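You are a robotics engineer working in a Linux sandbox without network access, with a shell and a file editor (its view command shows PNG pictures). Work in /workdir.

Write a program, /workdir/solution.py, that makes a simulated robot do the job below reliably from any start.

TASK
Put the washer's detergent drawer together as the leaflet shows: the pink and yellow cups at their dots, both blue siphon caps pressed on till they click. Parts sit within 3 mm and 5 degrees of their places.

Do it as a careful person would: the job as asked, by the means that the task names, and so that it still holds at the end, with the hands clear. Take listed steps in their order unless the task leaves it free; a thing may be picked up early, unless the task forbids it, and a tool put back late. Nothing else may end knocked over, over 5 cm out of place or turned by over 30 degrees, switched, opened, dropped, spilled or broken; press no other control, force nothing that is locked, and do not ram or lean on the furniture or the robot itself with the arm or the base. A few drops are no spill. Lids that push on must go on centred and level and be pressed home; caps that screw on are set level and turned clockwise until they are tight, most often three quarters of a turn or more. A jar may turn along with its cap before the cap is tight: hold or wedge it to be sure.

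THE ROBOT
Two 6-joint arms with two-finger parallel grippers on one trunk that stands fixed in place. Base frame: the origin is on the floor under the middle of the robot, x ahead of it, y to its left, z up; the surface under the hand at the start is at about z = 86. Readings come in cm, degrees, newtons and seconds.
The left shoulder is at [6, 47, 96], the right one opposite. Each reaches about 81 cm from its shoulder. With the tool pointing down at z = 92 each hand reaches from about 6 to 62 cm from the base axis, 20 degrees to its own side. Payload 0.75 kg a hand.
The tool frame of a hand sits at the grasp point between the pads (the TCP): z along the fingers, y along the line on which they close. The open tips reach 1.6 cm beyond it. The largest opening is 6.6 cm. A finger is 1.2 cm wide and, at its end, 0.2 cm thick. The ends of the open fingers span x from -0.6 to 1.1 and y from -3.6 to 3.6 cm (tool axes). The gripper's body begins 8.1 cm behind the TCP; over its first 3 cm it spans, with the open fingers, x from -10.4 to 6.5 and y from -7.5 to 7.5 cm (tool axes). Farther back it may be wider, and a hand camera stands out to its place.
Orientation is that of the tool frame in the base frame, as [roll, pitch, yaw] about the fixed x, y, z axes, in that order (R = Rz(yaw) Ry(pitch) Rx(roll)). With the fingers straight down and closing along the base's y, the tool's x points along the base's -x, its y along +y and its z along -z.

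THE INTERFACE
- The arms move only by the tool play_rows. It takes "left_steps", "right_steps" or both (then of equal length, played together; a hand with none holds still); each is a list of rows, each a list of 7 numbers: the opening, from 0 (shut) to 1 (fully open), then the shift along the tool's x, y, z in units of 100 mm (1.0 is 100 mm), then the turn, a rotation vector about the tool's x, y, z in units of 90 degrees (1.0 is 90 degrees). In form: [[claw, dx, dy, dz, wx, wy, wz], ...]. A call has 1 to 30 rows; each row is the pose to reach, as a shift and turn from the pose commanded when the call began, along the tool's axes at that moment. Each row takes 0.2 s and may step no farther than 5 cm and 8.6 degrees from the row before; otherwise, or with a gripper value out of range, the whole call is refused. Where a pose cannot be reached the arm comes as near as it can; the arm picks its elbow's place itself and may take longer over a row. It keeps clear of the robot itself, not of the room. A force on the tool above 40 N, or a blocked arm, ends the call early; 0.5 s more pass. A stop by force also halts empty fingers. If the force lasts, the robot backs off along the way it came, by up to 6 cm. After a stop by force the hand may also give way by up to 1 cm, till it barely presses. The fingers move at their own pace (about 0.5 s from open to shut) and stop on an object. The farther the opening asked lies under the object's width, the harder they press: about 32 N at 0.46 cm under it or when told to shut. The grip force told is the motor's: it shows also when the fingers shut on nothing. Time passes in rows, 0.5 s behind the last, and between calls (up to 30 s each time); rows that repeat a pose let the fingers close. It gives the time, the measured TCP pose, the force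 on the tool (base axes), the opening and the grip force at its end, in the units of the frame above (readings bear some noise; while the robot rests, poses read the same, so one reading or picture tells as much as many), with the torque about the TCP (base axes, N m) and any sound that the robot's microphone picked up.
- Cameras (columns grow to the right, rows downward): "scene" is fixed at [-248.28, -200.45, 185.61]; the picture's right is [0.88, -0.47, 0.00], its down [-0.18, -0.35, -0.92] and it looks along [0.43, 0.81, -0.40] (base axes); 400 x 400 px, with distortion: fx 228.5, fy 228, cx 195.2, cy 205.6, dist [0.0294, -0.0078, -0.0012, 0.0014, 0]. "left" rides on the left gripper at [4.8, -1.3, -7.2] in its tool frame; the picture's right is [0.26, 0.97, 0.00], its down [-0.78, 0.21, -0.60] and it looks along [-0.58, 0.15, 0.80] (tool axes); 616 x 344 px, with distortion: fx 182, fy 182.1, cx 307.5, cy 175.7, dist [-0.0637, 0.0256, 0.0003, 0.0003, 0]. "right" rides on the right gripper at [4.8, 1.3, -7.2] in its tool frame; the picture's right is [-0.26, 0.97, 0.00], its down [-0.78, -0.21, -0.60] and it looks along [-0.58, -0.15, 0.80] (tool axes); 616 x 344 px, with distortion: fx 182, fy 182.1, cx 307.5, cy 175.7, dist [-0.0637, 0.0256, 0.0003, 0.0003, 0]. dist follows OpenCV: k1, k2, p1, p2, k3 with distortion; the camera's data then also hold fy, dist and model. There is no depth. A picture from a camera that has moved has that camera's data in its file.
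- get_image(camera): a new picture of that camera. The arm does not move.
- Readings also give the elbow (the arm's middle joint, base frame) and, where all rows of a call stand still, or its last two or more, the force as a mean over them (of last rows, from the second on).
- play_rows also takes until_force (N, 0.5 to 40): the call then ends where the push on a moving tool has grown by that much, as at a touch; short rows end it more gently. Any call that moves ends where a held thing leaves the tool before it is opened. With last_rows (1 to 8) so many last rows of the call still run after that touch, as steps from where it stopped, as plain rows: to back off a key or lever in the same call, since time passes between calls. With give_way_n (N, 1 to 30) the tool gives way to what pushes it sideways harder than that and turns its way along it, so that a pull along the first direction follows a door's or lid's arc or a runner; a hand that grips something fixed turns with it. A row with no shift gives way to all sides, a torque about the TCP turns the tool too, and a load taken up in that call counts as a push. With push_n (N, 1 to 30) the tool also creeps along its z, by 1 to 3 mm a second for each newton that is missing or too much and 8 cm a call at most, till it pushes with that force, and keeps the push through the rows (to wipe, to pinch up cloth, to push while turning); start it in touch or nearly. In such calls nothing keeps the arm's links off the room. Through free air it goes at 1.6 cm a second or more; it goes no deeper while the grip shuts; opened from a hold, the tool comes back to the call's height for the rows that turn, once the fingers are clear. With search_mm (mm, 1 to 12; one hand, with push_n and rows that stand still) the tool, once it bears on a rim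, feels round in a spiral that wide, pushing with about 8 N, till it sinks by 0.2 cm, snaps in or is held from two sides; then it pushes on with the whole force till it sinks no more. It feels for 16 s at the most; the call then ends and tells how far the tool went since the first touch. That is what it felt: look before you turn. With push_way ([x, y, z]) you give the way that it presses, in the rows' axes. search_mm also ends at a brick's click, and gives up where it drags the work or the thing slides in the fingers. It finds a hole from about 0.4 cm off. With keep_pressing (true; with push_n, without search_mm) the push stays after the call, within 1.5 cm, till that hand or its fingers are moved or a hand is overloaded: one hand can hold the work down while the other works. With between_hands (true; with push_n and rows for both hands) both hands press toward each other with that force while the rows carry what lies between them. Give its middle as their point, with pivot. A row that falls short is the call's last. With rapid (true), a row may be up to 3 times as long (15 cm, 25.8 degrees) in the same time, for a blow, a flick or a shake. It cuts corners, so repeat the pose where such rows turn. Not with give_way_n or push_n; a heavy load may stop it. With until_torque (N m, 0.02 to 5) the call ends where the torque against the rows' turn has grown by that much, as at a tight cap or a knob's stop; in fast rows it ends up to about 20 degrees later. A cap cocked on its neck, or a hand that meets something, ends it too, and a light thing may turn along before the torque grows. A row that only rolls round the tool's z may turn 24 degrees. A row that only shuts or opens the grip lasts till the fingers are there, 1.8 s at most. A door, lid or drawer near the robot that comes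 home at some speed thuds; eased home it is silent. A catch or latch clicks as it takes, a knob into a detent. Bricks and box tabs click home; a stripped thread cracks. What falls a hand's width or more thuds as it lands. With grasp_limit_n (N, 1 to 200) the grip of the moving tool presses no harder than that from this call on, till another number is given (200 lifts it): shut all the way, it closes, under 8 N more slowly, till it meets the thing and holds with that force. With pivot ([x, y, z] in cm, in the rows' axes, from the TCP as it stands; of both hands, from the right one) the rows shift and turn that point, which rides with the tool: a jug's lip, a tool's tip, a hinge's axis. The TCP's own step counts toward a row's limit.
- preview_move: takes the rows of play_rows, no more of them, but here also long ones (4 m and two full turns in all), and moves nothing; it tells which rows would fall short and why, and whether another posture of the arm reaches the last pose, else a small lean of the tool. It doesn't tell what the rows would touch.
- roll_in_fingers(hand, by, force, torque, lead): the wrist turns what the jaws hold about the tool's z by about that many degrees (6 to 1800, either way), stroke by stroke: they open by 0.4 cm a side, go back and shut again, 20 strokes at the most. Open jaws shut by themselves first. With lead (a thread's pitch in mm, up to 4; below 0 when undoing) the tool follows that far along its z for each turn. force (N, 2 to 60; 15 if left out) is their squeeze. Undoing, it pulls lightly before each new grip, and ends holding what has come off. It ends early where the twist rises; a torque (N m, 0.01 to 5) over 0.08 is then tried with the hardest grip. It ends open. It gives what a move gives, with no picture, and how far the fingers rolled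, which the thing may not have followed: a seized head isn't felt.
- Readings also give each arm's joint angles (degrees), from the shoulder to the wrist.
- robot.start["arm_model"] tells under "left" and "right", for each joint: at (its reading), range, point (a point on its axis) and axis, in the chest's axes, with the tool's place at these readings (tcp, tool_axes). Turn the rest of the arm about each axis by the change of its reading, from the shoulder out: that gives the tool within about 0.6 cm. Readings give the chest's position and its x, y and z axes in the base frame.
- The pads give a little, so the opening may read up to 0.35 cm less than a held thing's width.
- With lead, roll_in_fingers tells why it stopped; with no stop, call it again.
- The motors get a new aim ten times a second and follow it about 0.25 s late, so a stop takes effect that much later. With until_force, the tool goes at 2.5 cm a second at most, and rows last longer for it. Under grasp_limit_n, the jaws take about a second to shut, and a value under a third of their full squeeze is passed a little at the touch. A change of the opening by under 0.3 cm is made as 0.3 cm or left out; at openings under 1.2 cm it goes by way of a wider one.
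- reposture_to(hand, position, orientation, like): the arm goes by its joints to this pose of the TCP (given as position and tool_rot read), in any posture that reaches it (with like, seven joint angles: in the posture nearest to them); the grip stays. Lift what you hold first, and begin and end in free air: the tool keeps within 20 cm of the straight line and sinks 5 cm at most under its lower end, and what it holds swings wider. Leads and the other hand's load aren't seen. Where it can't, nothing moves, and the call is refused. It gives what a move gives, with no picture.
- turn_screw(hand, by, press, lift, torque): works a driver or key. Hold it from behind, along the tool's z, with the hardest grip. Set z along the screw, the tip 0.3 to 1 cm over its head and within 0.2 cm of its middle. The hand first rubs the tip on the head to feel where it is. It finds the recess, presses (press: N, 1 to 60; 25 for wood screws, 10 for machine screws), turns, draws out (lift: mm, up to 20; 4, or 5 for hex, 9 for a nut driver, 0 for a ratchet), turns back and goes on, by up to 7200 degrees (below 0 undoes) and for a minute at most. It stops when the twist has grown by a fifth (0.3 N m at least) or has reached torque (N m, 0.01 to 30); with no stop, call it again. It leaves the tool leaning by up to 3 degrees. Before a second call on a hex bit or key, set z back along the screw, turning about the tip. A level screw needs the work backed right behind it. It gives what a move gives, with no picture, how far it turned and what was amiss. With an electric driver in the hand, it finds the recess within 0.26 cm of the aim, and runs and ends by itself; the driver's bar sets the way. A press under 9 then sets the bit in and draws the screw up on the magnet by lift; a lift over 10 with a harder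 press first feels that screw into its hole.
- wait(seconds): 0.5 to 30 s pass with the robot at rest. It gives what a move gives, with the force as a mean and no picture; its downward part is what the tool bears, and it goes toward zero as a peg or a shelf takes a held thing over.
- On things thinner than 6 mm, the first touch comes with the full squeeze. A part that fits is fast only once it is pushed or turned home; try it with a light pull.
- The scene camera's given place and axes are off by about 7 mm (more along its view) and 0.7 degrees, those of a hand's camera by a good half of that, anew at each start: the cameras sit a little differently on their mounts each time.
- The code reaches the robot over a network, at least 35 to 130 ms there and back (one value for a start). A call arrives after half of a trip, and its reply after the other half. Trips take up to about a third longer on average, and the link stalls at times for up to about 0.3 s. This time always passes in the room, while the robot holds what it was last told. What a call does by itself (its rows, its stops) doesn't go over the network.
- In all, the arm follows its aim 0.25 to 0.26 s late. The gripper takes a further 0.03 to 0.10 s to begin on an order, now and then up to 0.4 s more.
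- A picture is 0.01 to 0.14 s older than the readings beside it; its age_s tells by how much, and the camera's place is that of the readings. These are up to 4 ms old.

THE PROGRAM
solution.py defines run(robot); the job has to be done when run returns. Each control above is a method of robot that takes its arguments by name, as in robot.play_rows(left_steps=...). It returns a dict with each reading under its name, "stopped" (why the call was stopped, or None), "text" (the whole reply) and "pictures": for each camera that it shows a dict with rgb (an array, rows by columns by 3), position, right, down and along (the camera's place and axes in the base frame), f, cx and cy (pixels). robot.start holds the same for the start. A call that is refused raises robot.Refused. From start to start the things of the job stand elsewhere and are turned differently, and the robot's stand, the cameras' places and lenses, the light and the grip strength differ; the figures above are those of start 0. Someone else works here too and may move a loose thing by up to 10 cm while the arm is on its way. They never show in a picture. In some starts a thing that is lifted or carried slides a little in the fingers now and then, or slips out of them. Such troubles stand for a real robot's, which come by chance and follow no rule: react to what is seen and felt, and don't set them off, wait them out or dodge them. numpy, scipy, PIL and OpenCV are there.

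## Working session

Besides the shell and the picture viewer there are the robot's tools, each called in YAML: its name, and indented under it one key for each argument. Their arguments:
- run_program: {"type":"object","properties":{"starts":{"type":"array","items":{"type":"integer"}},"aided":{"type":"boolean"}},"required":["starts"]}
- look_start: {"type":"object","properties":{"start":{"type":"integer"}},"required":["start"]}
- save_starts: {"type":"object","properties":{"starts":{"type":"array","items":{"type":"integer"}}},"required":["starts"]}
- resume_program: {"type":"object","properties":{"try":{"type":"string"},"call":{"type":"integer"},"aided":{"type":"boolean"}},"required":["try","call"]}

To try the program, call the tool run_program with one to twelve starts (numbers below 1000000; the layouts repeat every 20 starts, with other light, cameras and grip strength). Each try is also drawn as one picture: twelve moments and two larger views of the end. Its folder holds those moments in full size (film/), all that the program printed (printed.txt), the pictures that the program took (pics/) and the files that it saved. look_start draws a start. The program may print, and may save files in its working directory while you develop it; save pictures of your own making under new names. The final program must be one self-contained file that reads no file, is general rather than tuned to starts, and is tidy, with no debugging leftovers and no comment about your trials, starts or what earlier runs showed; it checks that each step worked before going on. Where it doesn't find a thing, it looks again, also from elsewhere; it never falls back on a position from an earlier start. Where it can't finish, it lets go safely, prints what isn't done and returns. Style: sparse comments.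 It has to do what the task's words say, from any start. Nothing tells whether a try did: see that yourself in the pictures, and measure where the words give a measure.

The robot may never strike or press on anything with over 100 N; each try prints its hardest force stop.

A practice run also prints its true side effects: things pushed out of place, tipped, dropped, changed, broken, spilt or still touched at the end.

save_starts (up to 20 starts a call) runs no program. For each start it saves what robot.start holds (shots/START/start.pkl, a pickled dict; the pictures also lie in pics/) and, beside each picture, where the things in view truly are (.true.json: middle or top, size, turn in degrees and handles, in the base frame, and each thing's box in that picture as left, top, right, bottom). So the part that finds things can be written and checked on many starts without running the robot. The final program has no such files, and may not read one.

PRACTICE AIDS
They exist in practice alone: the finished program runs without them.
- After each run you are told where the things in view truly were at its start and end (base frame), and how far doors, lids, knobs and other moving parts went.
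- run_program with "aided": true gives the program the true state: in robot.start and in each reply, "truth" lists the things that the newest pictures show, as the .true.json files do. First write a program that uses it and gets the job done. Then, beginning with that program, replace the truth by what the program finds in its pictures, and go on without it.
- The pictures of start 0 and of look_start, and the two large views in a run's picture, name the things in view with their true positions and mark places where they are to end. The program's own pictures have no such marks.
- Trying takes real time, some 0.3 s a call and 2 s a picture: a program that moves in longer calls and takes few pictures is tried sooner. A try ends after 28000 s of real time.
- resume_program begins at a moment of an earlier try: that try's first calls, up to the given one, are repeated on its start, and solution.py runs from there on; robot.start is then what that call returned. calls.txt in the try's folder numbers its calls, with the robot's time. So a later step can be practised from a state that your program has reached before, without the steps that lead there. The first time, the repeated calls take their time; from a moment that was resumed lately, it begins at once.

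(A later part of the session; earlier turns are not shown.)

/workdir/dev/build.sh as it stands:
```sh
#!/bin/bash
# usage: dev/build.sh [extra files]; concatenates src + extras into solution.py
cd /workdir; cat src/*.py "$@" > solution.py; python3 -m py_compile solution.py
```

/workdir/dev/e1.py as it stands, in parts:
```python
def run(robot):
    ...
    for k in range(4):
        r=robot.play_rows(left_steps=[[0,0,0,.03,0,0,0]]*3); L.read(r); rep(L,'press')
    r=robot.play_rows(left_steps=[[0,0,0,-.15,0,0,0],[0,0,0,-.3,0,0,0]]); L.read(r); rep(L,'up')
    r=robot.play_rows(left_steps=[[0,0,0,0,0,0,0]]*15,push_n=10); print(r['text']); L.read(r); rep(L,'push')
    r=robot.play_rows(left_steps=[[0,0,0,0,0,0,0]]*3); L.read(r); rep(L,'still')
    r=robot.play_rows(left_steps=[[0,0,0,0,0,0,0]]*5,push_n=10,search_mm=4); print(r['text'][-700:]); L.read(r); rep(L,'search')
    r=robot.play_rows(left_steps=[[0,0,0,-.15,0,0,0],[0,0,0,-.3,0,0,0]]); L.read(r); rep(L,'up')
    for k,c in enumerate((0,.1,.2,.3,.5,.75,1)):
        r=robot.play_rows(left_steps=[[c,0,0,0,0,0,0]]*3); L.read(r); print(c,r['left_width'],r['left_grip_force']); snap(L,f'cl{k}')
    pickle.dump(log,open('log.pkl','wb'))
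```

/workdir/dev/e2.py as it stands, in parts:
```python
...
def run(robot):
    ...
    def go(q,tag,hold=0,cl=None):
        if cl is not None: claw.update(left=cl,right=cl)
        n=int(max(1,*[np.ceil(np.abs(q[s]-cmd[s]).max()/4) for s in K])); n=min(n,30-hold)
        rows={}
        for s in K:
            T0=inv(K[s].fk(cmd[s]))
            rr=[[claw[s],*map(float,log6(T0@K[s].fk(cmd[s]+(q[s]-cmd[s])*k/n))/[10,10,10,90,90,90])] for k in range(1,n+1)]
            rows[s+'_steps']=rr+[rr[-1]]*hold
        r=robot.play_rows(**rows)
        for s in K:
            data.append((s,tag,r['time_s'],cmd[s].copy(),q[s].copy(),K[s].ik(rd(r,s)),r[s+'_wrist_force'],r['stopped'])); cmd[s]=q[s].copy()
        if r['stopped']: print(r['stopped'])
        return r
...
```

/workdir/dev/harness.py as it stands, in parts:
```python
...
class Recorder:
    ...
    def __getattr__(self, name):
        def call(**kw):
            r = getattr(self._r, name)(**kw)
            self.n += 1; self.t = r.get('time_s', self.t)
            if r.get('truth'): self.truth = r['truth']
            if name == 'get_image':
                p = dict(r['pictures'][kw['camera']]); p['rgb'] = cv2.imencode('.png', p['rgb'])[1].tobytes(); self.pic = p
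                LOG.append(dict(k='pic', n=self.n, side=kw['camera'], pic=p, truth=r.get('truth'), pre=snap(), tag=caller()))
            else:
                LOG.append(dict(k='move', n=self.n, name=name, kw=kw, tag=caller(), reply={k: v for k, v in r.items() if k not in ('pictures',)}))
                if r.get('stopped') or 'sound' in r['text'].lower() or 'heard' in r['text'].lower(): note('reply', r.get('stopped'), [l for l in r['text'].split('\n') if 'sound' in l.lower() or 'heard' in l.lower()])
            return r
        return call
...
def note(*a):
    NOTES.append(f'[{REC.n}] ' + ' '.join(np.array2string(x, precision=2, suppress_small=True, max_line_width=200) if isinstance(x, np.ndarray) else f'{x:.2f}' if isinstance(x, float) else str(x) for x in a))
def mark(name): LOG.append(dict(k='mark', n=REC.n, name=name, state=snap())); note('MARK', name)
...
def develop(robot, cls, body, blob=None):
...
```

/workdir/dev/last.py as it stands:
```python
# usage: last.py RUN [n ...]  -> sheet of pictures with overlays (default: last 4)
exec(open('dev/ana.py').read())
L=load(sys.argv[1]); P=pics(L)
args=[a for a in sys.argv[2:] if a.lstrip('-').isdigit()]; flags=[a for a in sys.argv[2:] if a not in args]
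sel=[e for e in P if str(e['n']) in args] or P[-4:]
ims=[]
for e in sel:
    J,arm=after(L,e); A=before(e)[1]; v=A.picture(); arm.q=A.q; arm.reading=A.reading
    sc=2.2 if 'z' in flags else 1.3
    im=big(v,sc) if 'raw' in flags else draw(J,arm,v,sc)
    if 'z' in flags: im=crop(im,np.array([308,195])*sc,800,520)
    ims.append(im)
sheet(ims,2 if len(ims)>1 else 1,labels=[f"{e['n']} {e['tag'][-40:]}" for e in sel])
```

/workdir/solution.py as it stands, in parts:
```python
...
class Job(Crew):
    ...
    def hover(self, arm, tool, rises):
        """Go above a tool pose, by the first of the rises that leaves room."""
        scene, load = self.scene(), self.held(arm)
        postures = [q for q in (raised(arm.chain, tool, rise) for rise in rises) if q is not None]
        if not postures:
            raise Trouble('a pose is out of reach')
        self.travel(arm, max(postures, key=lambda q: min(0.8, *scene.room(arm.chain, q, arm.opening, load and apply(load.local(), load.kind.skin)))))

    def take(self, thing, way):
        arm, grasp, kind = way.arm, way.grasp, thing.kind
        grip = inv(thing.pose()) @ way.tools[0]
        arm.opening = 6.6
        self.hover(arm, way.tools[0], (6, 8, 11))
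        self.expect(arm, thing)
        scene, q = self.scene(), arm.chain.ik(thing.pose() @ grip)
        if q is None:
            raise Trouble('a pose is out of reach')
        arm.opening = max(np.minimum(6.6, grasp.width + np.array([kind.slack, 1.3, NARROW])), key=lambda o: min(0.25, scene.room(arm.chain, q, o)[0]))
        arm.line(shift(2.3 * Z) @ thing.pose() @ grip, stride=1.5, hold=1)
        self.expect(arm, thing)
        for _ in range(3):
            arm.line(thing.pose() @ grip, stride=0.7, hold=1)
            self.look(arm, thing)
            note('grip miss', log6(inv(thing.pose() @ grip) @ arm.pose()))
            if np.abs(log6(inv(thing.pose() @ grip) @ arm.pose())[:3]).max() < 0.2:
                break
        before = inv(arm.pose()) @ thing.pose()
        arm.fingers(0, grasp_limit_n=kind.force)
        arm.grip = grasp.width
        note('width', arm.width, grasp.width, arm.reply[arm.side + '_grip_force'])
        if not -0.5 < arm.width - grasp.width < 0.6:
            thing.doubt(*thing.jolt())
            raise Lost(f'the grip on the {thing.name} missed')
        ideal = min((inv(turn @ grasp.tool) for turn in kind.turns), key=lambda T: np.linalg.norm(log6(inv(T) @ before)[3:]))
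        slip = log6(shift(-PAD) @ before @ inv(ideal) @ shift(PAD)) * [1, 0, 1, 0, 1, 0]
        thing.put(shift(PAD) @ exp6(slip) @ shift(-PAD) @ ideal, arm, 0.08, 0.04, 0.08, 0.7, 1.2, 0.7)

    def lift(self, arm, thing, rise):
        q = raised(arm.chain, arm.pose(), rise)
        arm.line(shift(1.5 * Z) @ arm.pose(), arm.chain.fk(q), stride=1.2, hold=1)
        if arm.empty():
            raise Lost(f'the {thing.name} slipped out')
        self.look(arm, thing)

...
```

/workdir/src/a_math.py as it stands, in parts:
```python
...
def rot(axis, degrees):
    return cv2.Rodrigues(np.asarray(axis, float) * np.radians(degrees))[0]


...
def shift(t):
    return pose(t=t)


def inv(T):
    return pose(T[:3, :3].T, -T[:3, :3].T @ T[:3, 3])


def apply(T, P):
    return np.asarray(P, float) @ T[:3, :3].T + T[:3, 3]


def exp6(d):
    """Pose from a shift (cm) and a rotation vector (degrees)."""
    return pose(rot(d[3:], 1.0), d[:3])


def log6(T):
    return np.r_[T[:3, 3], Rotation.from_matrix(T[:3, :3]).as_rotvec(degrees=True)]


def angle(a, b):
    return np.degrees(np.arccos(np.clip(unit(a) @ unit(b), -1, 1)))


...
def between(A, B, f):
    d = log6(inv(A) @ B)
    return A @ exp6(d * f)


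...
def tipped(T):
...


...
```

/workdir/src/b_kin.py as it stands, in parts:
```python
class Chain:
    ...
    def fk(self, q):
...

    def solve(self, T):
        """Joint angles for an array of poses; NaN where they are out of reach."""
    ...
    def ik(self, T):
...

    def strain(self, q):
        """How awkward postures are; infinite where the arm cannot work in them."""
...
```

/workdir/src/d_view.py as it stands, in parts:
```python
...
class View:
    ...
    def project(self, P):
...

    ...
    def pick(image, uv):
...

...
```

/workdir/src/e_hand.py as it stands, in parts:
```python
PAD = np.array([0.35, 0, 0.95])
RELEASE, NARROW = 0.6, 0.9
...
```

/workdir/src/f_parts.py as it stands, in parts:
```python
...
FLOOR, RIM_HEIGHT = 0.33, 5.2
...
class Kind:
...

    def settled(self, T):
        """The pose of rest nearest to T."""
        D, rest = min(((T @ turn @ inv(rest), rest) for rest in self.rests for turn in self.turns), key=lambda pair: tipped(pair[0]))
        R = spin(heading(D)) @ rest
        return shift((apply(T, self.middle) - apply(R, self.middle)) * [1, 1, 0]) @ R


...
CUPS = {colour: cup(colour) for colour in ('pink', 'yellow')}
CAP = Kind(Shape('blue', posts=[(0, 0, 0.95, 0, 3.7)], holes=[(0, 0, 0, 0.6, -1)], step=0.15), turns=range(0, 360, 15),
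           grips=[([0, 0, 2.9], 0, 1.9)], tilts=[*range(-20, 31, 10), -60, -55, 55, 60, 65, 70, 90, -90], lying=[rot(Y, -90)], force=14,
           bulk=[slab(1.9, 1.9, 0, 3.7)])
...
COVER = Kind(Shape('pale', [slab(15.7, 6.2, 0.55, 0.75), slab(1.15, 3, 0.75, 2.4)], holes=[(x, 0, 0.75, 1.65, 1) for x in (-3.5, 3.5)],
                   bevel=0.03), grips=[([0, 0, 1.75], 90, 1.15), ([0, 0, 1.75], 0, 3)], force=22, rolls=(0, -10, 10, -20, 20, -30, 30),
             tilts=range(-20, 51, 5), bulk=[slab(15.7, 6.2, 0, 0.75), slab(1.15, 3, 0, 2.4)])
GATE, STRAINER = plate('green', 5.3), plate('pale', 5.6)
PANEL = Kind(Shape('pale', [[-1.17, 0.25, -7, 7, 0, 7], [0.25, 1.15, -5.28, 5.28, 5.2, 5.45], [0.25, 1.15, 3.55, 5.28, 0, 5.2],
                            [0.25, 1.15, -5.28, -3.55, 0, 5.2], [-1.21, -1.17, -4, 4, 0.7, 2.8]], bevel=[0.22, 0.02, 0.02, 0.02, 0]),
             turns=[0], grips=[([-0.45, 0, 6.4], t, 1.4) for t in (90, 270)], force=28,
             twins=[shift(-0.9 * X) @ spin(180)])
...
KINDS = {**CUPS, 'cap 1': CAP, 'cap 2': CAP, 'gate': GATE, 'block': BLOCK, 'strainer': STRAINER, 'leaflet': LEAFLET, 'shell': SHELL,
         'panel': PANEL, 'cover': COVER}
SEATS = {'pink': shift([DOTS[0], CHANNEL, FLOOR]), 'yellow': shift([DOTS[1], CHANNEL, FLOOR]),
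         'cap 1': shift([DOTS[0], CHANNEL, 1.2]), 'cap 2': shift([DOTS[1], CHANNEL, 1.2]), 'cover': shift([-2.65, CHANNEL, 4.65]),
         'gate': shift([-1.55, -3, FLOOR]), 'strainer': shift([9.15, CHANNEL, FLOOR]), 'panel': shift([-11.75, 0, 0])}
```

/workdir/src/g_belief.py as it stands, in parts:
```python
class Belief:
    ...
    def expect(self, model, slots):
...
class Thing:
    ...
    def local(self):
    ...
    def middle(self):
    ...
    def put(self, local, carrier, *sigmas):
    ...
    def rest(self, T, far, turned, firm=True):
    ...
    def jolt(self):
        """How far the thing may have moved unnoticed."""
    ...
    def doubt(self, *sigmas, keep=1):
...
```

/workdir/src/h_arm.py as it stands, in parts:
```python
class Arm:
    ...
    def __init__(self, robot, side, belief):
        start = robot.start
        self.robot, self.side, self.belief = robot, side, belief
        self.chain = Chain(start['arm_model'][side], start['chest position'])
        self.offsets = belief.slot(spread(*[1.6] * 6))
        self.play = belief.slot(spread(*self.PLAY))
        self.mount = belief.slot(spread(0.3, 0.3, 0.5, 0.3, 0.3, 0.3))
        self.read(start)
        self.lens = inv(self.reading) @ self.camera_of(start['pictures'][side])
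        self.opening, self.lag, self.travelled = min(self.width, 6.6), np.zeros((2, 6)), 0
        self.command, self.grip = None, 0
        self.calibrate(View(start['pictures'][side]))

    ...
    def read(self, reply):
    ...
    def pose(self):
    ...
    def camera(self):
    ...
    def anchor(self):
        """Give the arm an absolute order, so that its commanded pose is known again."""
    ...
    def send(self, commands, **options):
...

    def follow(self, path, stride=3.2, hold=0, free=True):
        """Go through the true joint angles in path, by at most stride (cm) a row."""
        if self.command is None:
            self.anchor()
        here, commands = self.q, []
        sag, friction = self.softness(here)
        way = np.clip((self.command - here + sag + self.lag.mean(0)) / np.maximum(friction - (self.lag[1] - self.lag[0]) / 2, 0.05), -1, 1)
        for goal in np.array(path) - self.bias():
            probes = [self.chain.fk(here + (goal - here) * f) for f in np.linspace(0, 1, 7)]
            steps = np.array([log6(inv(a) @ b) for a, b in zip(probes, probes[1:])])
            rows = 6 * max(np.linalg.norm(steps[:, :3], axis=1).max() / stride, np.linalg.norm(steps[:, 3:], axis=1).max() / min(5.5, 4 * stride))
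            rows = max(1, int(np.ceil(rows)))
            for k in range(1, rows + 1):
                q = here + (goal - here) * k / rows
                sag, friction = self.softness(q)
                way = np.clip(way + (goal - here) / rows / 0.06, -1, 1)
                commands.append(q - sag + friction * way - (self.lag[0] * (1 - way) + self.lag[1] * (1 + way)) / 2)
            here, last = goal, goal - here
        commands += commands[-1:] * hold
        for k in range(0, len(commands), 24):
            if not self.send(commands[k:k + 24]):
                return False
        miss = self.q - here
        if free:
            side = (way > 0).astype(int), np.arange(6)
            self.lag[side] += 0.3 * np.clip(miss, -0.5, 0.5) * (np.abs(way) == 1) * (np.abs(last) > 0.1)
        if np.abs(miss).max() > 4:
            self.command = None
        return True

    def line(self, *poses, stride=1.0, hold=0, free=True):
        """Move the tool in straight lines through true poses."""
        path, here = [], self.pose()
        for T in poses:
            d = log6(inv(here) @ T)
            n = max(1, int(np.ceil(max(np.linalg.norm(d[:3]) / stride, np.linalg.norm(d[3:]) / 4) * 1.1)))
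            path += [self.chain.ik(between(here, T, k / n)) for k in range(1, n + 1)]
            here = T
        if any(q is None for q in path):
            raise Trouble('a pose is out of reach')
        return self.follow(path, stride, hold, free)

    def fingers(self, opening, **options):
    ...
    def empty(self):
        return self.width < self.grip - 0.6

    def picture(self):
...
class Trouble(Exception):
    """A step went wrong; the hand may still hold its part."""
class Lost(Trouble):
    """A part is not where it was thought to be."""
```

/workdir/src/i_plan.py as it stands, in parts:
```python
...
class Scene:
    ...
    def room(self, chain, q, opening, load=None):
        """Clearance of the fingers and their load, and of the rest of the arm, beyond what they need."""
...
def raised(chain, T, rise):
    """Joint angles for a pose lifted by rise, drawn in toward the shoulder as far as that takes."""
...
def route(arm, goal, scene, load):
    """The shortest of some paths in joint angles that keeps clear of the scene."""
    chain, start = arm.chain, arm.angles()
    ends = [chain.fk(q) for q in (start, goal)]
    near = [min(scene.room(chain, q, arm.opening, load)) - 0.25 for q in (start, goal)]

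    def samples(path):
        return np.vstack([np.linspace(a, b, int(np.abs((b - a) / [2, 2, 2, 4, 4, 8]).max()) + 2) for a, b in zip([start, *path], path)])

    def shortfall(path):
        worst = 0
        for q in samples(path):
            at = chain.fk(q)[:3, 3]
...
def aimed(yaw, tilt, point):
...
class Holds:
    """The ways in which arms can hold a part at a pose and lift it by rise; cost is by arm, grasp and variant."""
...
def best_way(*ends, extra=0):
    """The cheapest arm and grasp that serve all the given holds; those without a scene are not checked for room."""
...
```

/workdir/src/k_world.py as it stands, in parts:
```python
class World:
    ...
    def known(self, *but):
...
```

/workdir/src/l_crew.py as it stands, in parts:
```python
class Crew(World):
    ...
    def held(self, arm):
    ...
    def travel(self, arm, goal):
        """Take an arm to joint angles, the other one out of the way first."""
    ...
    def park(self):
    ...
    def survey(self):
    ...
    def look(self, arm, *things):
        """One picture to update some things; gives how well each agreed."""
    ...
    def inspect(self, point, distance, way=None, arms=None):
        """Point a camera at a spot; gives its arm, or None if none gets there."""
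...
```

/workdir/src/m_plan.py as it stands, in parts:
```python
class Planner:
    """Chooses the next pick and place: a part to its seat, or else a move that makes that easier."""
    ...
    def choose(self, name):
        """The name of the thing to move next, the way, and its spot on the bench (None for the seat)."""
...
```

View /workdir/dev/v.png

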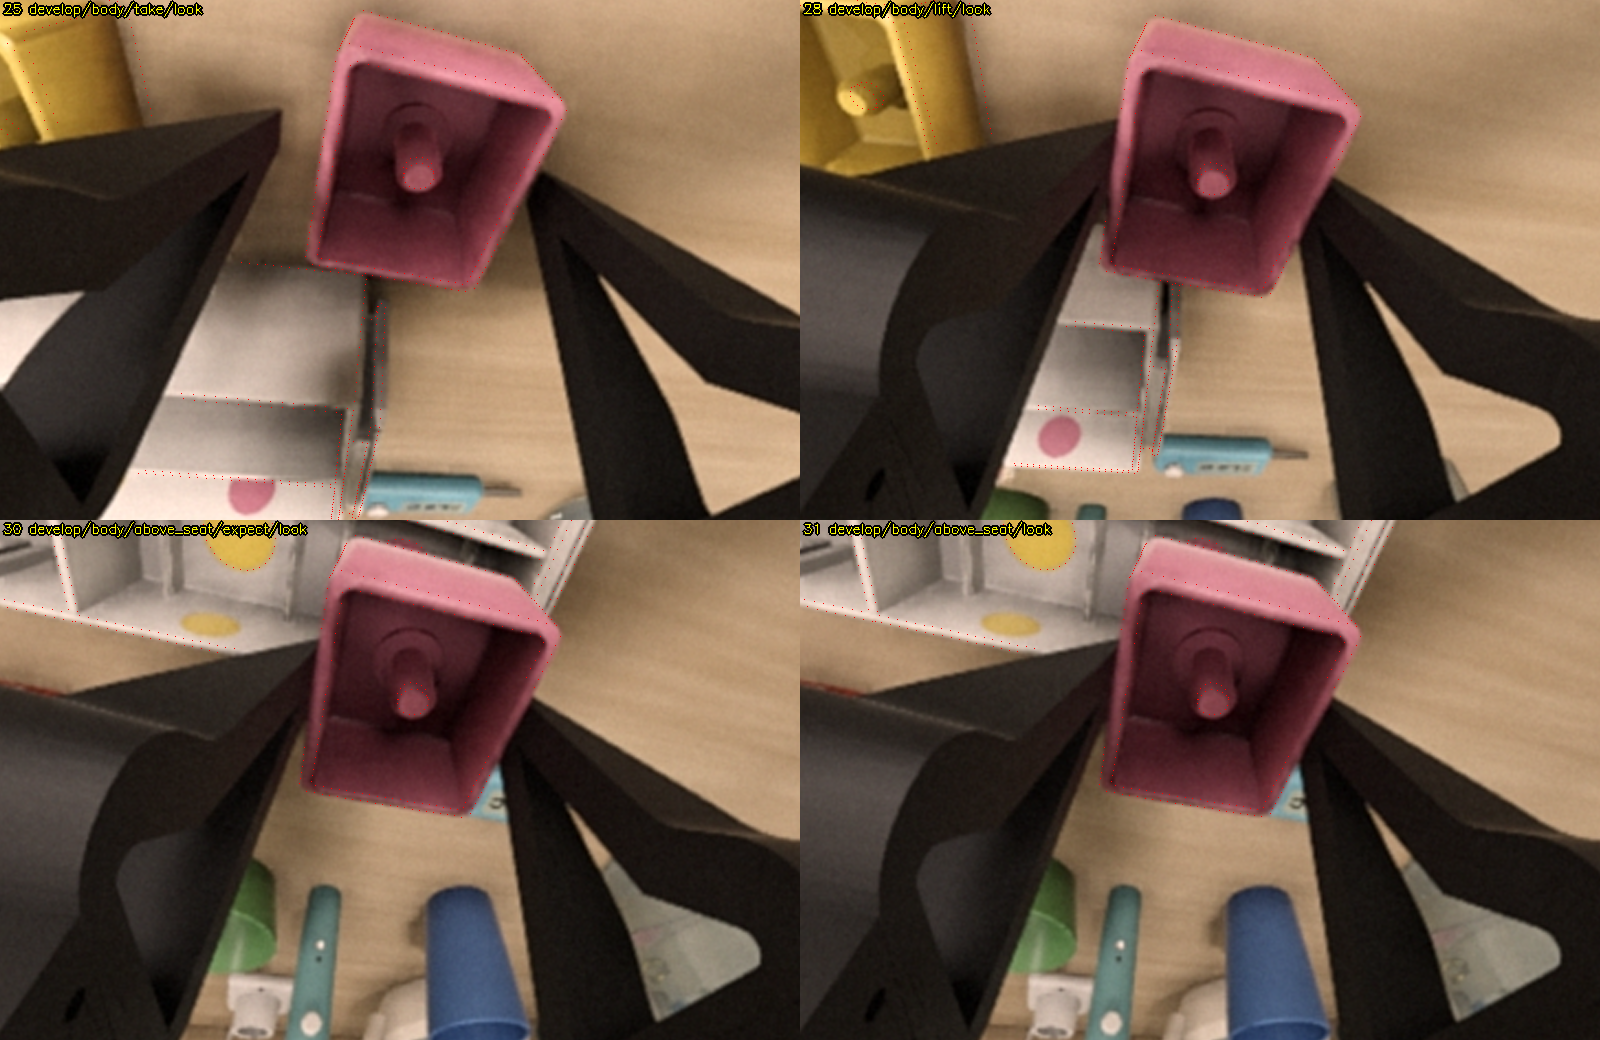

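```bash
cd /workdir
python3 - <<'E'
import re
p='src/f_parts.py'; s=open(p).read()
s+='''Entry = namedtuple('Entry', 'travel lean nod aside stops')
ENTRIES = {**{cup: Entry(4.87, 7, 0, 0.22, (1.5,)) for cup in CUPS.values()}, CAP: Entry(1.8, 0, 0, 0, ()), COVER: Entry(0.55, 4, 1.3, 0.22, ()),
           GATE: Entry(4.87, 7, 0, 0.22, (2,)), STRAINER: Entry(4.87, 7, 0, 0.22, (2,)), PANEL: Entry(5, 5.5, 0, -0.22, (2,))}
'''
s=s.replace('''    def settled(self, T):''','''    def nearest(self, T, other):
        """The turn that brings T closest to the other pose."""
        return max(self.turns, key=lambda turn: np.trace(inv(other) @ T @ turn))

    def settled(self, T):''')
open(p,'w').write(s)
p='src/h_arm.py'; s=open(p).read()
s=s.replace("self.command, self.grip = None, 0","self.command = self.grasp = None")
s=s.replace('''        return self.width < self.grip - 0.6
''','''        return self.width < self.grasp.width - min(0.6, 0.7 * self.grasp.width)

    def span(self):
        return self.grasp.width if self.grasp else self.opening
''')
s=s.replace("def follow(self, path, stride=3.2, hold=0, free=True):","def follow(self, path, stride=3.2, hold=0, free=True, **options):")
s=s.replace("if not self.send(commands[k:k + 24]):","if not self.send(commands[k:k + 24], **options):")
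s=s.replace("def line(self, *poses, stride=1.0, hold=0, free=True):","def line(self, *poses, stride=1.0, hold=1, **options):")
s=s.replace("return self.follow(path, stride, hold, free)","return self.follow(path, stride, hold, **options)")
open(p,'w').write(s)
p='src/i_plan.py'; s=open(p).read()
s=s.replace("scene.room(chain, q, arm.opening, load)","scene.room(chain, q, arm.span(), load)")
open(p,'w').write(s)
E
cat > src/n_job.py <<'E'


class Hands(Crew):
    """Picks things up, puts them down and fits them into the shell."""

    def hover(self, arm, tool, rises):
        """Go above a tool pose, by the first of the rises that leaves room."""
        scene, load = self.scene(), self.held(arm)
        postures = [q for q in (raised(arm.chain, tool, rise) for rise in rises) if q is not None]
        if not postures:
            raise Trouble('a pose is out of reach')
        self.travel(arm, max(postures, key=lambda q: min(0.8, *scene.room(arm.chain, q, arm.span(), load and apply(load.local(), load.kind.skin)))))

    def take(self, thing, way):
        arm, grasp, kind = way.arm, way.grasp, thing.kind
        grip = inv(thing.pose()) @ way.tools[0]
        arm.opening = 6.6
        self.hover(arm, way.tools[0], (6, 8, 11))
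        self.expect(arm, thing)
        scene, q = self.scene(), arm.chain.ik(thing.pose() @ grip)
        if q is None:
            raise Trouble('a pose is out of reach')
        arm.opening = max(np.minimum(6.6, grasp.width + np.array([kind.slack, 1.3, NARROW])), key=lambda o: min(0.25, scene.room(arm.chain, q, o)[0]))
        arm.line(shift(2.3 * Z) @ thing.pose() @ grip, stride=1.5)
        self.expect(arm, thing)
        for _ in range(3):
            arm.line(thing.pose() @ grip, stride=0.7)
            self.look(arm, thing)
            note('grip miss', log6(inv(thing.pose() @ grip) @ arm.pose()))
            if np.abs(log6(inv(thing.pose() @ grip) @ arm.pose())[:3]).max() < 0.2:
                break
        before = inv(arm.pose()) @ thing.pose()
        arm.fingers(0, grasp_limit_n=kind.force)
        note('width', arm.width, grasp.width, arm.reply[arm.side + '_grip_force'])
        if not -0.5 < arm.width - grasp.width < 0.6:
            thing.doubt(*thing.jolt())
            raise Lost(f'the grip on the {thing.name} missed')
        ideal = inv(grasp.tool) @ kind.nearest(inv(grasp.tool), before)
        slip = log6(shift(-PAD) @ before @ inv(ideal) @ shift(PAD)) * [1, 0, 1, 0, 1, 0]
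        thing.put(shift(PAD) @ exp6(slip) @ shift(-PAD) @ ideal, arm, 0.08, 0.04, 0.08, 0.7, 1.2, 0.7)
        arm.grasp = grasp

    def lift(self, arm, rise):
        q = raised(arm.chain, arm.pose(), rise)
        if q is None:
            raise Trouble('a pose is out of reach')
        arm.line(shift(1.5 * Z) @ arm.pose(), arm.chain.fk(q), stride=1.2)

    def steer(self, arm, thing, *poses, **options):
        """Move the held thing through poses."""
        went = arm.line(*[T @ inv(thing.local()) for T in poses], **options)
        if arm.empty():
            raise Lost(f'the {thing.name} slipped out')
        return went

    def carry(self, arm, thing, T, rise, rises):
        """Take the held thing above T; gives its turn about T that suits the arm."""
        way = best_way(Holds([arm], thing.kind, T, rise, False, self.scene(), [arm.grasp]))
        if way.cost == np.inf:
            raise Trouble(f'the {thing.name} cannot be put there')
        turn = thing.kind.nearest(T, way.tools[0] @ thing.local())
        self.hover(arm, T @ turn @ inv(thing.local()), rises)
        if arm.empty():
            raise Lost(f'the {thing.name} slipped out')
        return turn

    def release(self, arm):
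        width, arm.grasp = arm.width, None
        arm.fingers(width + RELEASE + 0.1)

    def set_down(self, arm, thing, spot):
        T = spot @ self.carry(arm, thing, spot, 3, (3, 5))
        self.look(arm, thing)
        self.steer(arm, thing, shift(0.1 * Z) @ T, stride=0.7, free=False)
        T = thing.pose()
        self.release(arm)
        thing.rest(T, 0.3, 10 if thing.kind is CAP else 3)
        arm.fingers(arm.opening + 0.5)
        self.lift(arm, 5)
        self.expect(arm, thing)

    def slide(self, arm, spot):
        shell, here = self.shell, self.shell.pose()
        path = [shift(0.25 * Z) @ between(here, spot, f) for f in np.linspace(0, 1, 9)]
        self.steer(arm, shell, *path, spot, stride=1.5, free=False)
        T = shell.pose()
        self.release(arm)
        shell.rest(T, 0.3, 2)
        self.lift(arm, 6)
        self.expect(arm, shell)

    def insert(self, arm, thing, seat, side):
        """Lower a thing into its seat: one edge dips in first, finds its wall, and the rest follows as it levels."""
        shell, (travel, lean, nod, aside, stops) = self.shell, ENTRIES[thing.kind]
        slant = np.array([np.sign(nod), side, 0]) * aside

        def go(*steps, touching=True):
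            poses = [shift(seat[:3, 3] + push * slant + height * Z) @ pose(rot([-side * lean, nod, 0], tilt) @ seat[:3, :3]) for height, push, tilt in steps]
            went = self.steer(arm, thing, *[shell.pose() @ T for T in poses], stride=0.3 if len(steps) > 1 else 0.6, free=not touching)
            if touching:
                shell.doubt(0.1, 0.1, 0, 0, 0, 0.7)
                thing.doubt(0.04, 0.01, 0.04, 0.3, 1.5, 0.3)
            self.look(arm, shell, thing)
            now = inv(shell.pose()) @ thing.pose()
            miss = np.r_[(now - poses[-1])[:3, 3], log6(now @ inv(poses[-1]))[3:]]
            note('GO', thing.name, np.array(steps[-1]), 'miss', miss, 'F', np.array(arm.reply[arm.side + '_wrist_force']))
            return miss if went else miss + 9

        for _ in range(3):
            if np.abs(go((travel + 0.8, -1, 1), touching=False)[:3]).max() < 0.15:
                break
        if lean:
            go((travel, -1, 1))
            depth = max(travel - 0.9, 0)
            if go((travel - 0.05, 0.6, 1), ((travel + depth) / 2, 0.8, 0.5), (depth, 0.9, 0))[2] > 0.35:
                return False
        for height in (*stops, 0):
            if go((height, 0, 0))[2] > 0.35 and thing.kind is not CAP:
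                return False
        return True

    def fit_in(self, arm, thing, seat):
        shell = self.shell
        seat = seat @ self.carry(arm, thing, shell.pose() @ seat, 6, RIM_HEIGHT - seat[2, 3] + np.array([2, 3.5, 5]))
        self.expect(arm, shell)
        self.look(arm, thing)
        mark('above ' + thing.name)
        if not any(self.insert(arm, thing, seat, side) for side in (1, -1, 1)):
            raise Trouble(f'the {thing.name} does not go in')
        self.release(arm)
        thing.put(seat, shell, 0.1, 0.1, 0.3, 2, 2, 1.5)
        shell.doubt(0.05, 0.05, 0, 0, 0, 0.3)
        self.lift(arm, 4.5)
        self.look(arm, shell, thing)
        note('SEATED', thing.name, log6(inv(seat) @ thing.local()))

    def press(self, thing):
        """Press a cap home with the shut fingertips; tells whether it clicked."""
        scene, top = self.scene(), apply(thing.pose(), 3.7 * Z)
        tools = [aimed(yaw, tilt, top) @ shift([-0.39 + 0.45 * np.clip(tilt / 10, -1, 1) * 0.8, 0, -1.6]) for yaw in range(0, 360, 15) for tilt in range(0, 36, 5)]
        options = [(arm.chain.strain(q) + (tipped(T @ pose(rot(X, 180))) / 20) ** 2 + 0.5 * (arm is not self.busy), arm, T, q)
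                   for arm in self.arms for T, q in zip(tools, arm.chain.solve(np.array(tools)))]
        for cost, arm, tool, q in sorted(options, key=first):
            if cost == np.inf:
                raise Trouble(f'the {thing.name} is out of reach')
            if scene.room(arm.chain, q, 0)[1] > 1:
                break
        note('press', arm.side, cost, tipped(tool @ pose(rot(X, 180))))
        relative = inv(self.shell.pose()) @ tool
        arm.opening = 3
        self.hover(arm, tool, (2, 4))
        self.expect(arm, self.shell)
        self.look(arm, thing)
        tool = self.shell.pose() @ relative
        tool[:3, 3] += apply(thing.pose(), 3.7 * Z) - apply(self.shell.pose(), apply(inv(self.shell.pose()), top))
        arm.opening = 0
        arm.line(shift(0.8 * Z) @ tool, hold=3)
        arm.line(shift(0.2 * Z) @ tool, stride=0.4)
        z, command = arm.pose()[2, 3], arm.command
        for force in (12, 30):
            arm.send([arm.command] * 10, push_n=force, push_way=(-arm.reading[2, :3]).tolist())
            note('pressed', force, arm.pose()[:3, 3] - tool[:3, 3], arm.reply['text'][:900])
        arm.anchor()
        self.lift(arm, 3)
        arm.fingers(4)
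        thing.doubt(0.05, 0.05, 0.5, 1, 1, 0)
        self.look(arm, self.shell, thing)
        note('PRESSED', thing.name, thing.local()[:3, 3])


class Job(Hands):
    def __init__(self, robot):
        super().__init__(robot)
        self.seats, self.done = dict(SEATS), []

    def planner(self):
        loose = {t.name: t.pose() for t in self.known() if t.carrier is None}
        seated = {t.name: t.local() for t in self.known() if t.carrier is self.shell}
        return Planner(self.arms, loose, seated, {n: T for n, T in self.seats.items() if n not in self.done}, self.field)

    def orient(self, cap):
        """Look at an end of a lying cap, to learn which one is open."""
        for end in sorted((1, -1), key=lambda end: end * cap.pose()[0, 2]):
            axis = end * cap.pose()[:3, 2]
            arm = self.inspect(cap.middle(), 13, -axis - 1.1 * Z)
            if arm:
                self.expect(arm, cap)
                T = inv(arm.camera()) @ cap.pose() @ shift((1 + end) * 1.85 * Z)
                ring = np.array([rot(Z, a)[:, 0] for a in range(0, 360, 20)])
                inner, outer = [np.median(self.view.pick(self.view.smooth.mean(2), self.view.project(apply(T, r * ring))[None])) for r in (0.3, 0.78)]
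                facing = angle(end * T[:3, 2], -T[:3, 3])
                note('END', cap.name, end, facing, float(inner / outer))
                if facing < 68:
                    if (inner < 0.75 * outer) == (end > 0):
                        cap.rest(cap.pose() @ shift(3.7 * Z) @ pose(rot(Y, 180)), 0.2, 2)
                    return

    def advance(self, name):
        if KINDS[name] is CAP and tipped(self.things[name].pose()) > 45:
            self.orient(self.things[name])
        mover, way, spot = self.planner().choose(name)
        thing, arm = self.things[mover], way.arm
        note('PLAN', name, mover, way.cost, arm.side, way.grasp.tilt, way.grasp.width, None if spot is None else spot[:2, 3])
        self.take(thing, way)
        if thing is self.shell:
            return self.slide(arm, spot)
        self.lift(arm, 3)
        self.look(arm, thing)
        if spot is not None:
            return self.set_down(arm, thing, spot)
        self.fit_in(arm, thing, self.seats[name])
        if thing.kind is CAP:
            mark('press ' + name)
            self.press(thing)
        self.done.append(name)

    def work(self):
        self.survey()
        for name in self.seats:
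            while name not in self.done:
                mark('next ' + name)
                self.advance(name)
        self.park()
E
cat > dev/x3.py <<'E'
def run(robot):
    develop(robot, Job, Job.work)
E
python3 - <<'E'
p='/workdir/dev/harness.py'; s=open(p).read()
s=s.replace("""if r.get('stopped') or 'sound' in r['text'].lower() or 'heard' in r['text'].lower(): note('reply', r.get('stopped'), [l for l in r['text'].split('\\n') if 'sound' in l.lower() or 'heard' in l.lower()])""",
"""odd = [l for l in r['text'].split('\\n') if any(w in l.lower() for w in ('sound', 'heard', 'click', 'thud'))]
                if r.get('stopped') or odd: note('REPLY', r.get('stopped'), odd)""")
open(p,'w').write(s)
E
dev/build.sh dev/harness.py dev/x3.py; ls runs/012_start5/pics | head -5; python3 - <<'E'
import pickle
L=pickle.load(open('/workdir/runs/012_start5/log.pkl','rb'))
e=[e for e in L if e['k']=='move'][-1]; print(e['reply']['text'][:700]); print(list(e['reply']))
print([e for e in L if e['k']=='pic'][-1]['truth'][:2] if isinstance([e for e in L if e['k']=='pic'][-1]['truth'],list) else str([e for e in L if e['k']=='pic'][-1]['truth'])[:600])
E
```

```text
000_left.json
000_left.png
000_right.json
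000_right.png
000_scene.json
time_s: 58.8
left_position: [43.86, 18.4, 97.74]
left_tool_rot: [-178.8, 2.4, -176.4]
left_wrist_force: [-2.3, 2.5, -0.2]
left_mean force: [-2.07, 1.57, -1.0]
left_wrist_torque: [0.0, 0.05, 0.01]
left_width: 4.53
left_grip_force: 14.5
left_joint angles: [37.3, 22.0, 0.0, 75.4, -0.6, 80.0, 40.9]
left_elbow: [19.3, 36.8, 121.6]
right_position: [26.15, -37.49, 117.8]
right_tool_rot: [180.0, -0.4, -154.5]
right_wrist_force: [0.8, 0.1, 0.8]
right_mean force: [0.29, 0.45, 0.33]
right_wrist_torque: [-0.02, -0.01, -0.06]
right_width: 6.6
right_grip_force: 0.0
right_joint angles: [25.3, -21.1, 0.0, 88.3, 0.0, 113.2, -0.2]
right_elbow: [1.28, -49.2, 126.11]
left joints allow a turn about the tool's z 
['stopped', 'text', 'time_s', 'left_position', 'left_tool_rot', 'left_wrist_force', 'left_mean force', 'left_wrist_torque', 'left_width', 'left_grip_force', 'left_joint angles', 'left_elbow', 'right_position', 'right_tool_rot', 'right_wrist_force', 'right_mean force', 'right_wrist_torque', 'right_width', 'right_grip_force', 'right_joint angles', 'right_elbow', "left joints allow a turn about the tool's z of", 'chest position', 'chest axes', 'truth']
[{'name': 'detergent drawer shell', 'centre': [41.0, 13.0, 88.6], 'size': [22.9, 12.0, 5.2], 'yaw': -89.0, 'tilt': 0, 'foot_top_z': [86.0, 91.2]}, {'name': 'softener cup', 'centre': [44.0, 19.2, 96.0], 'size': [4.6, 5.6, 3.4], 'yaw': -89.0, 'tilt': 1, 'foot_top_z': [94.3, 97.8]}]
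```

```bash
cd /workdir && python3 - <<'E'
p='src/n_job.py'; s=open(p).read()
s=s.replace("shift([-0.39 + 0.45 * np.clip(tilt / 10, -1, 1) * 0.8, 0, -1.6])","shift([-0.39 - 0.04 * min(tilt, 10), 0, -1.6])")
s=s.replace("        relative = inv(self.shell.pose()) @ tool\n","")
s=s.replace("""        tool = self.shell.pose() @ relative
        tool[:3, 3] += apply(thing.pose(), 3.7 * Z) - apply(self.shell.pose(), apply(inv(self.shell.pose()), top))
""","""        tool = shift(apply(thing.pose(), 3.7 * Z) - top) @ tool
""")
open(p,'w').write(s)
E
dev/build.sh dev/harness.py dev/x3.py
```

```text
(no output)
```

run_program:
  starts: [5,19]
  aided: true

```text
start 5: the program ran to its end; ended at 44 s after 23 calls; force stops 0; side effects: none; picture: runs/013_start5/film.png
truly, at the start (base frame, cm): detergent drawer shell middle [41.0, 13.0, 88.6], turned -89.0 degrees; softener cup middle [29.0, 24.1, 87.7], turned -95.0 degrees; bleach cup middle [29.4, 14.1, 87.7], turned -88.0 degrees; liquid gate middle [31.1, -6.1, 89.4], turned -110.0 degrees; strainer plate middle [29.5, -10.4, 89.4], turned -110.0 degrees; cup cover middle [51.0, -12.5, 87.2], turned 0.0 degrees; front panel middle [39.7, -12.0, 89.5], turned 4.0 degrees; siphon cap middle [31.5, 8.3, 87.8], turned -75.0 degrees; siphon cap middle [25.1, 6.4, 86.9], turned -107.0 degrees; drying block middle [30.3, -8.2, 86.8], turned -110.0 degrees; battery tester middle [57.0, -1.0, 87.9], turned -90.0 degrees; bath thermometer middle [55.0, 30.6, 86.8], turned -90.0 degrees; denture middle [58.8, 12.2, 86.7], turned -75.0 degrees; detergent drawer leaflet middle [38.4, -43.7, 99.3], turned -90.0 degrees; top middle right bench drawer middle [44.0, 8.4, 71.1], slid to 0.0 (shut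 0.0, open 36.8); brush head middle [68.8, 20.0, 107.5], turned to -0.0 degrees (shut 0.0, open 360.0)
truly, at the end (base frame, cm): detergent drawer shell middle [41.0, 13.0, 88.6], turned -89.0 degrees; softener cup middle [31.0, 31.8, 87.7], turned -92.0 degrees; bleach cup middle [29.4, 14.1, 87.7], turned -88.0 degrees; liquid gate middle [31.1, -6.1, 89.4], turned -110.0 degrees; strainer plate middle [29.5, -10.4, 89.4], turned -110.0 degrees; cup cover middle [51.0, -12.5, 87.2], turned 0.0 degrees; front panel middle [39.7, -12.0, 89.5], turned 4.0 degrees; siphon cap middle [31.5, 8.3, 87.8], turned -75.0 degrees; siphon cap middle [25.1, 6.4, 86.9], turned -107.0 degrees; thermometer button middle [55.0, 26.2, 87.9], slid to -0.0 (shut 0.0, open 0.4); detergent drawer leaflet middle [38.4, -43.7, 99.3], turned -90.0 degrees; bath thermometer middle [55.0, 30.6, 86.8], turned -90.0 degrees; top middle right bench drawer middle [44.0, 8.4, 71.1], slid to 0.0 (shut 0.0, open 36.8); denture middle [58.8, 12.2, 86.7], turned -75.0 degrees; drying block middle [30.3, -8.2, 86.8], turned -110.0 degrees; water jug middle [58.6, 45.2, 94.0], turned -150.0 degrees
truly, parts that move: top middle right bench drawer slides from 0 (shut) to 368 (open) mm: 0 at the start, 0 to 0 on the way, 0 at the end; brush head turns from 0 (shut) to 360 (open) degrees: -0 at the start, -0 to -0 on the way, -0 at the end; thermometer button slides from 0 (shut) to 4 (open) mm: -0 at the start, -0 to -0 on the way, -0 at the end
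e 1496, in work
    self.advance(name)
    ~~~~~~~~~~~~^^^^^^
  File "solution.py", line 1478, in advance
    self.take(thing, way)
    ~~~~~~~~~^^^^^^^^^^^^
  File "solution.py", line 1301, in take
    self.expect(arm, thing)
    ~~~~~~~~~~~^^^^^^^^^^^^
  File "solution.py", line 1162, in expect
    raise Lost(f'the {thing.name} is not where it was')
<run_path>.Lost: the pink is not where it was

start 19: the program crashed; ended at 64 s after 28 calls; force stops 0; side effects: wd softener is still touched; picture: runs/013_start19/film.png
truly, at the start (base frame, cm): detergent drawer shell middle [54.0, 16.7, 88.6], turned -83.0 degrees; softener cup middle [41.3, 30.2, 87.7], turned -102.0 degrees; bleach cup middle [38.7, 20.8, 87.7], turned -73.0 degrees; liquid gate middle [38.5, -5.1, 89.4], turned -88.0 degrees; strainer plate middle [38.6, -9.7, 89.4], turned -88.0 degrees; cup cover middle [61.5, -6.1, 87.2], turned -178.0 degrees; front panel middle [47.1, -4.1, 89.5], turned -2.0 degrees; siphon cap middle [38.0, 6.4, 86.9], turned 131.0 degrees; siphon cap middle [37.8, 12.0, 86.9], turned -125.0 degrees; drying block middle [38.5, -7.4, 86.8], turned -88.0 degrees; detergent drawer leaflet middle [47.2, -37.1, 99.3], turned -90.0 degrees; bath thermometer middle [65.0, 35.6, 86.8], turned -90.0 degrees; denture middle [68.8, 17.2, 86.7], turned -75.0 degrees; top middle right bench drawer middle [54.0, 13.4, 71.1], slid to 0.0 (shut 0.0, open 36.8); battery tester middle [67.0, 4.0, 87.9], turned -90.0 degrees; brush head middle [78.8, 25.0, 107.5], turned to -0.0 degrees (shut 0.0, open 360.0)
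truly, at the end (base frame, cm): detergent drawer shell middle [54.0, 16.7, 88.6], turned -83.0 degrees; softener cup middle [41.1, 30.3, 90.4], turned -102.0 degrees; bleach cup middle [38.7, 20.8, 87.7], turned -73.0 degrees; cup cover middle [61.5, -6.1, 87.2], turned -178.0 degrees; front panel middle [47.1, -4.1, 89.5], turned -2.0 degrees; siphon cap middle [38.0, 6.4, 86.9], turned 131.0 degrees; siphon cap middle [37.8, 12.0, 86.9], turned -125.0 degrees; thermometer button middle [65.0, 31.2, 87.9], slid to -0.0 (shut 0.0, open 0.4); bath thermometer middle [65.0, 35.6, 86.8], turned -90.0 degrees; top middle right bench drawer middle [54.0, 13.4, 71.1], slid to 0.0 (shut 0.0, open 36.8); detergent drawer leaflet middle [47.2, -37.1, 99.3], turned -90.0 degrees; water jug middle [68.6, 50.2, 94.0], turned -150.0 degrees; battery tester middle [67.0, 4.0, 87.9], turned -90.0 degrees; toothbrush button middle [78.3, 25.0, 96.0], slid to -0.0 (shut 0.0, open 0.4); drying block middle [38.5, -7.4, 86.8], turned -88.0 degrees; rinse cup middle [79.0, 36.5, 91.0], turned -90.0 degrees
truly, parts that move: top middle right bench drawer slides from 0 (shut) to 368 (open) mm: 0 at the start, 0 to 0 on the way, 0 at the end; brush head turns from 0 (shut) to 360 (open) degrees: -0 at the start, -0 to -0 on the way, -0 at the end; thermometer button slides from 0 (shut) to 4 (open) mm: -0 at the start, -0 to -0 on the way, -0 at the end; toothbrush button slides from 0 (shut) to 4 (open) mm: -0 at the start, -0 to -0 on the way, -0 at the end
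^^^^^^^^^^^^^^^^^^^^^^^^^^^^^^^^^^^^^^^^^^^^^^^^^^^^^^^^^^^^^^^^^^^^^^^^^^
        job={**plain(J, ('belief', 'arms', 'things', 'shell', 'busy', 'robot', 'view')), 'busy': ref(J.busy)}))
        ^^^^^^^^^^^^^^^^^^^^^^^^^^^^^^^^^^^^^^^^^^^^^^^^^^^^^^^^^^^^^^^^^^^^^^^^^^^^^^^^^^^^^^^^^^^^^^^^^^^^^^^
_pickle.PicklingError: Can't pickle <class '<run_path>.Grasp'>: import of module '<run_path>' failed

Traceback (most recent call last):
  File "solution.py", line 1567, in run
    develop(robot, Job, Job.work)
    ~~~~~~~^^^^^^^^^^^^^^^^^^^^^^
  File "solution.py", line 1563, in develop
    LOG.append(dict(k='mark', n=REC.n, name='end', state=snap()))
                                                         ~~~~^^
  File "solution.py", line 1528, in snap
    return pickle.dumps(dict(x=J.belief.x, P=J.belief.P,
           ~~~~~~~~~~~~^^^^^^^^^^^^^^^^^^^^^^^^^^^^^^^^^
_pickle.PicklingError: Can't pickle <class '<run_path>.Grasp'>: import of module '<run_path>' failed
```

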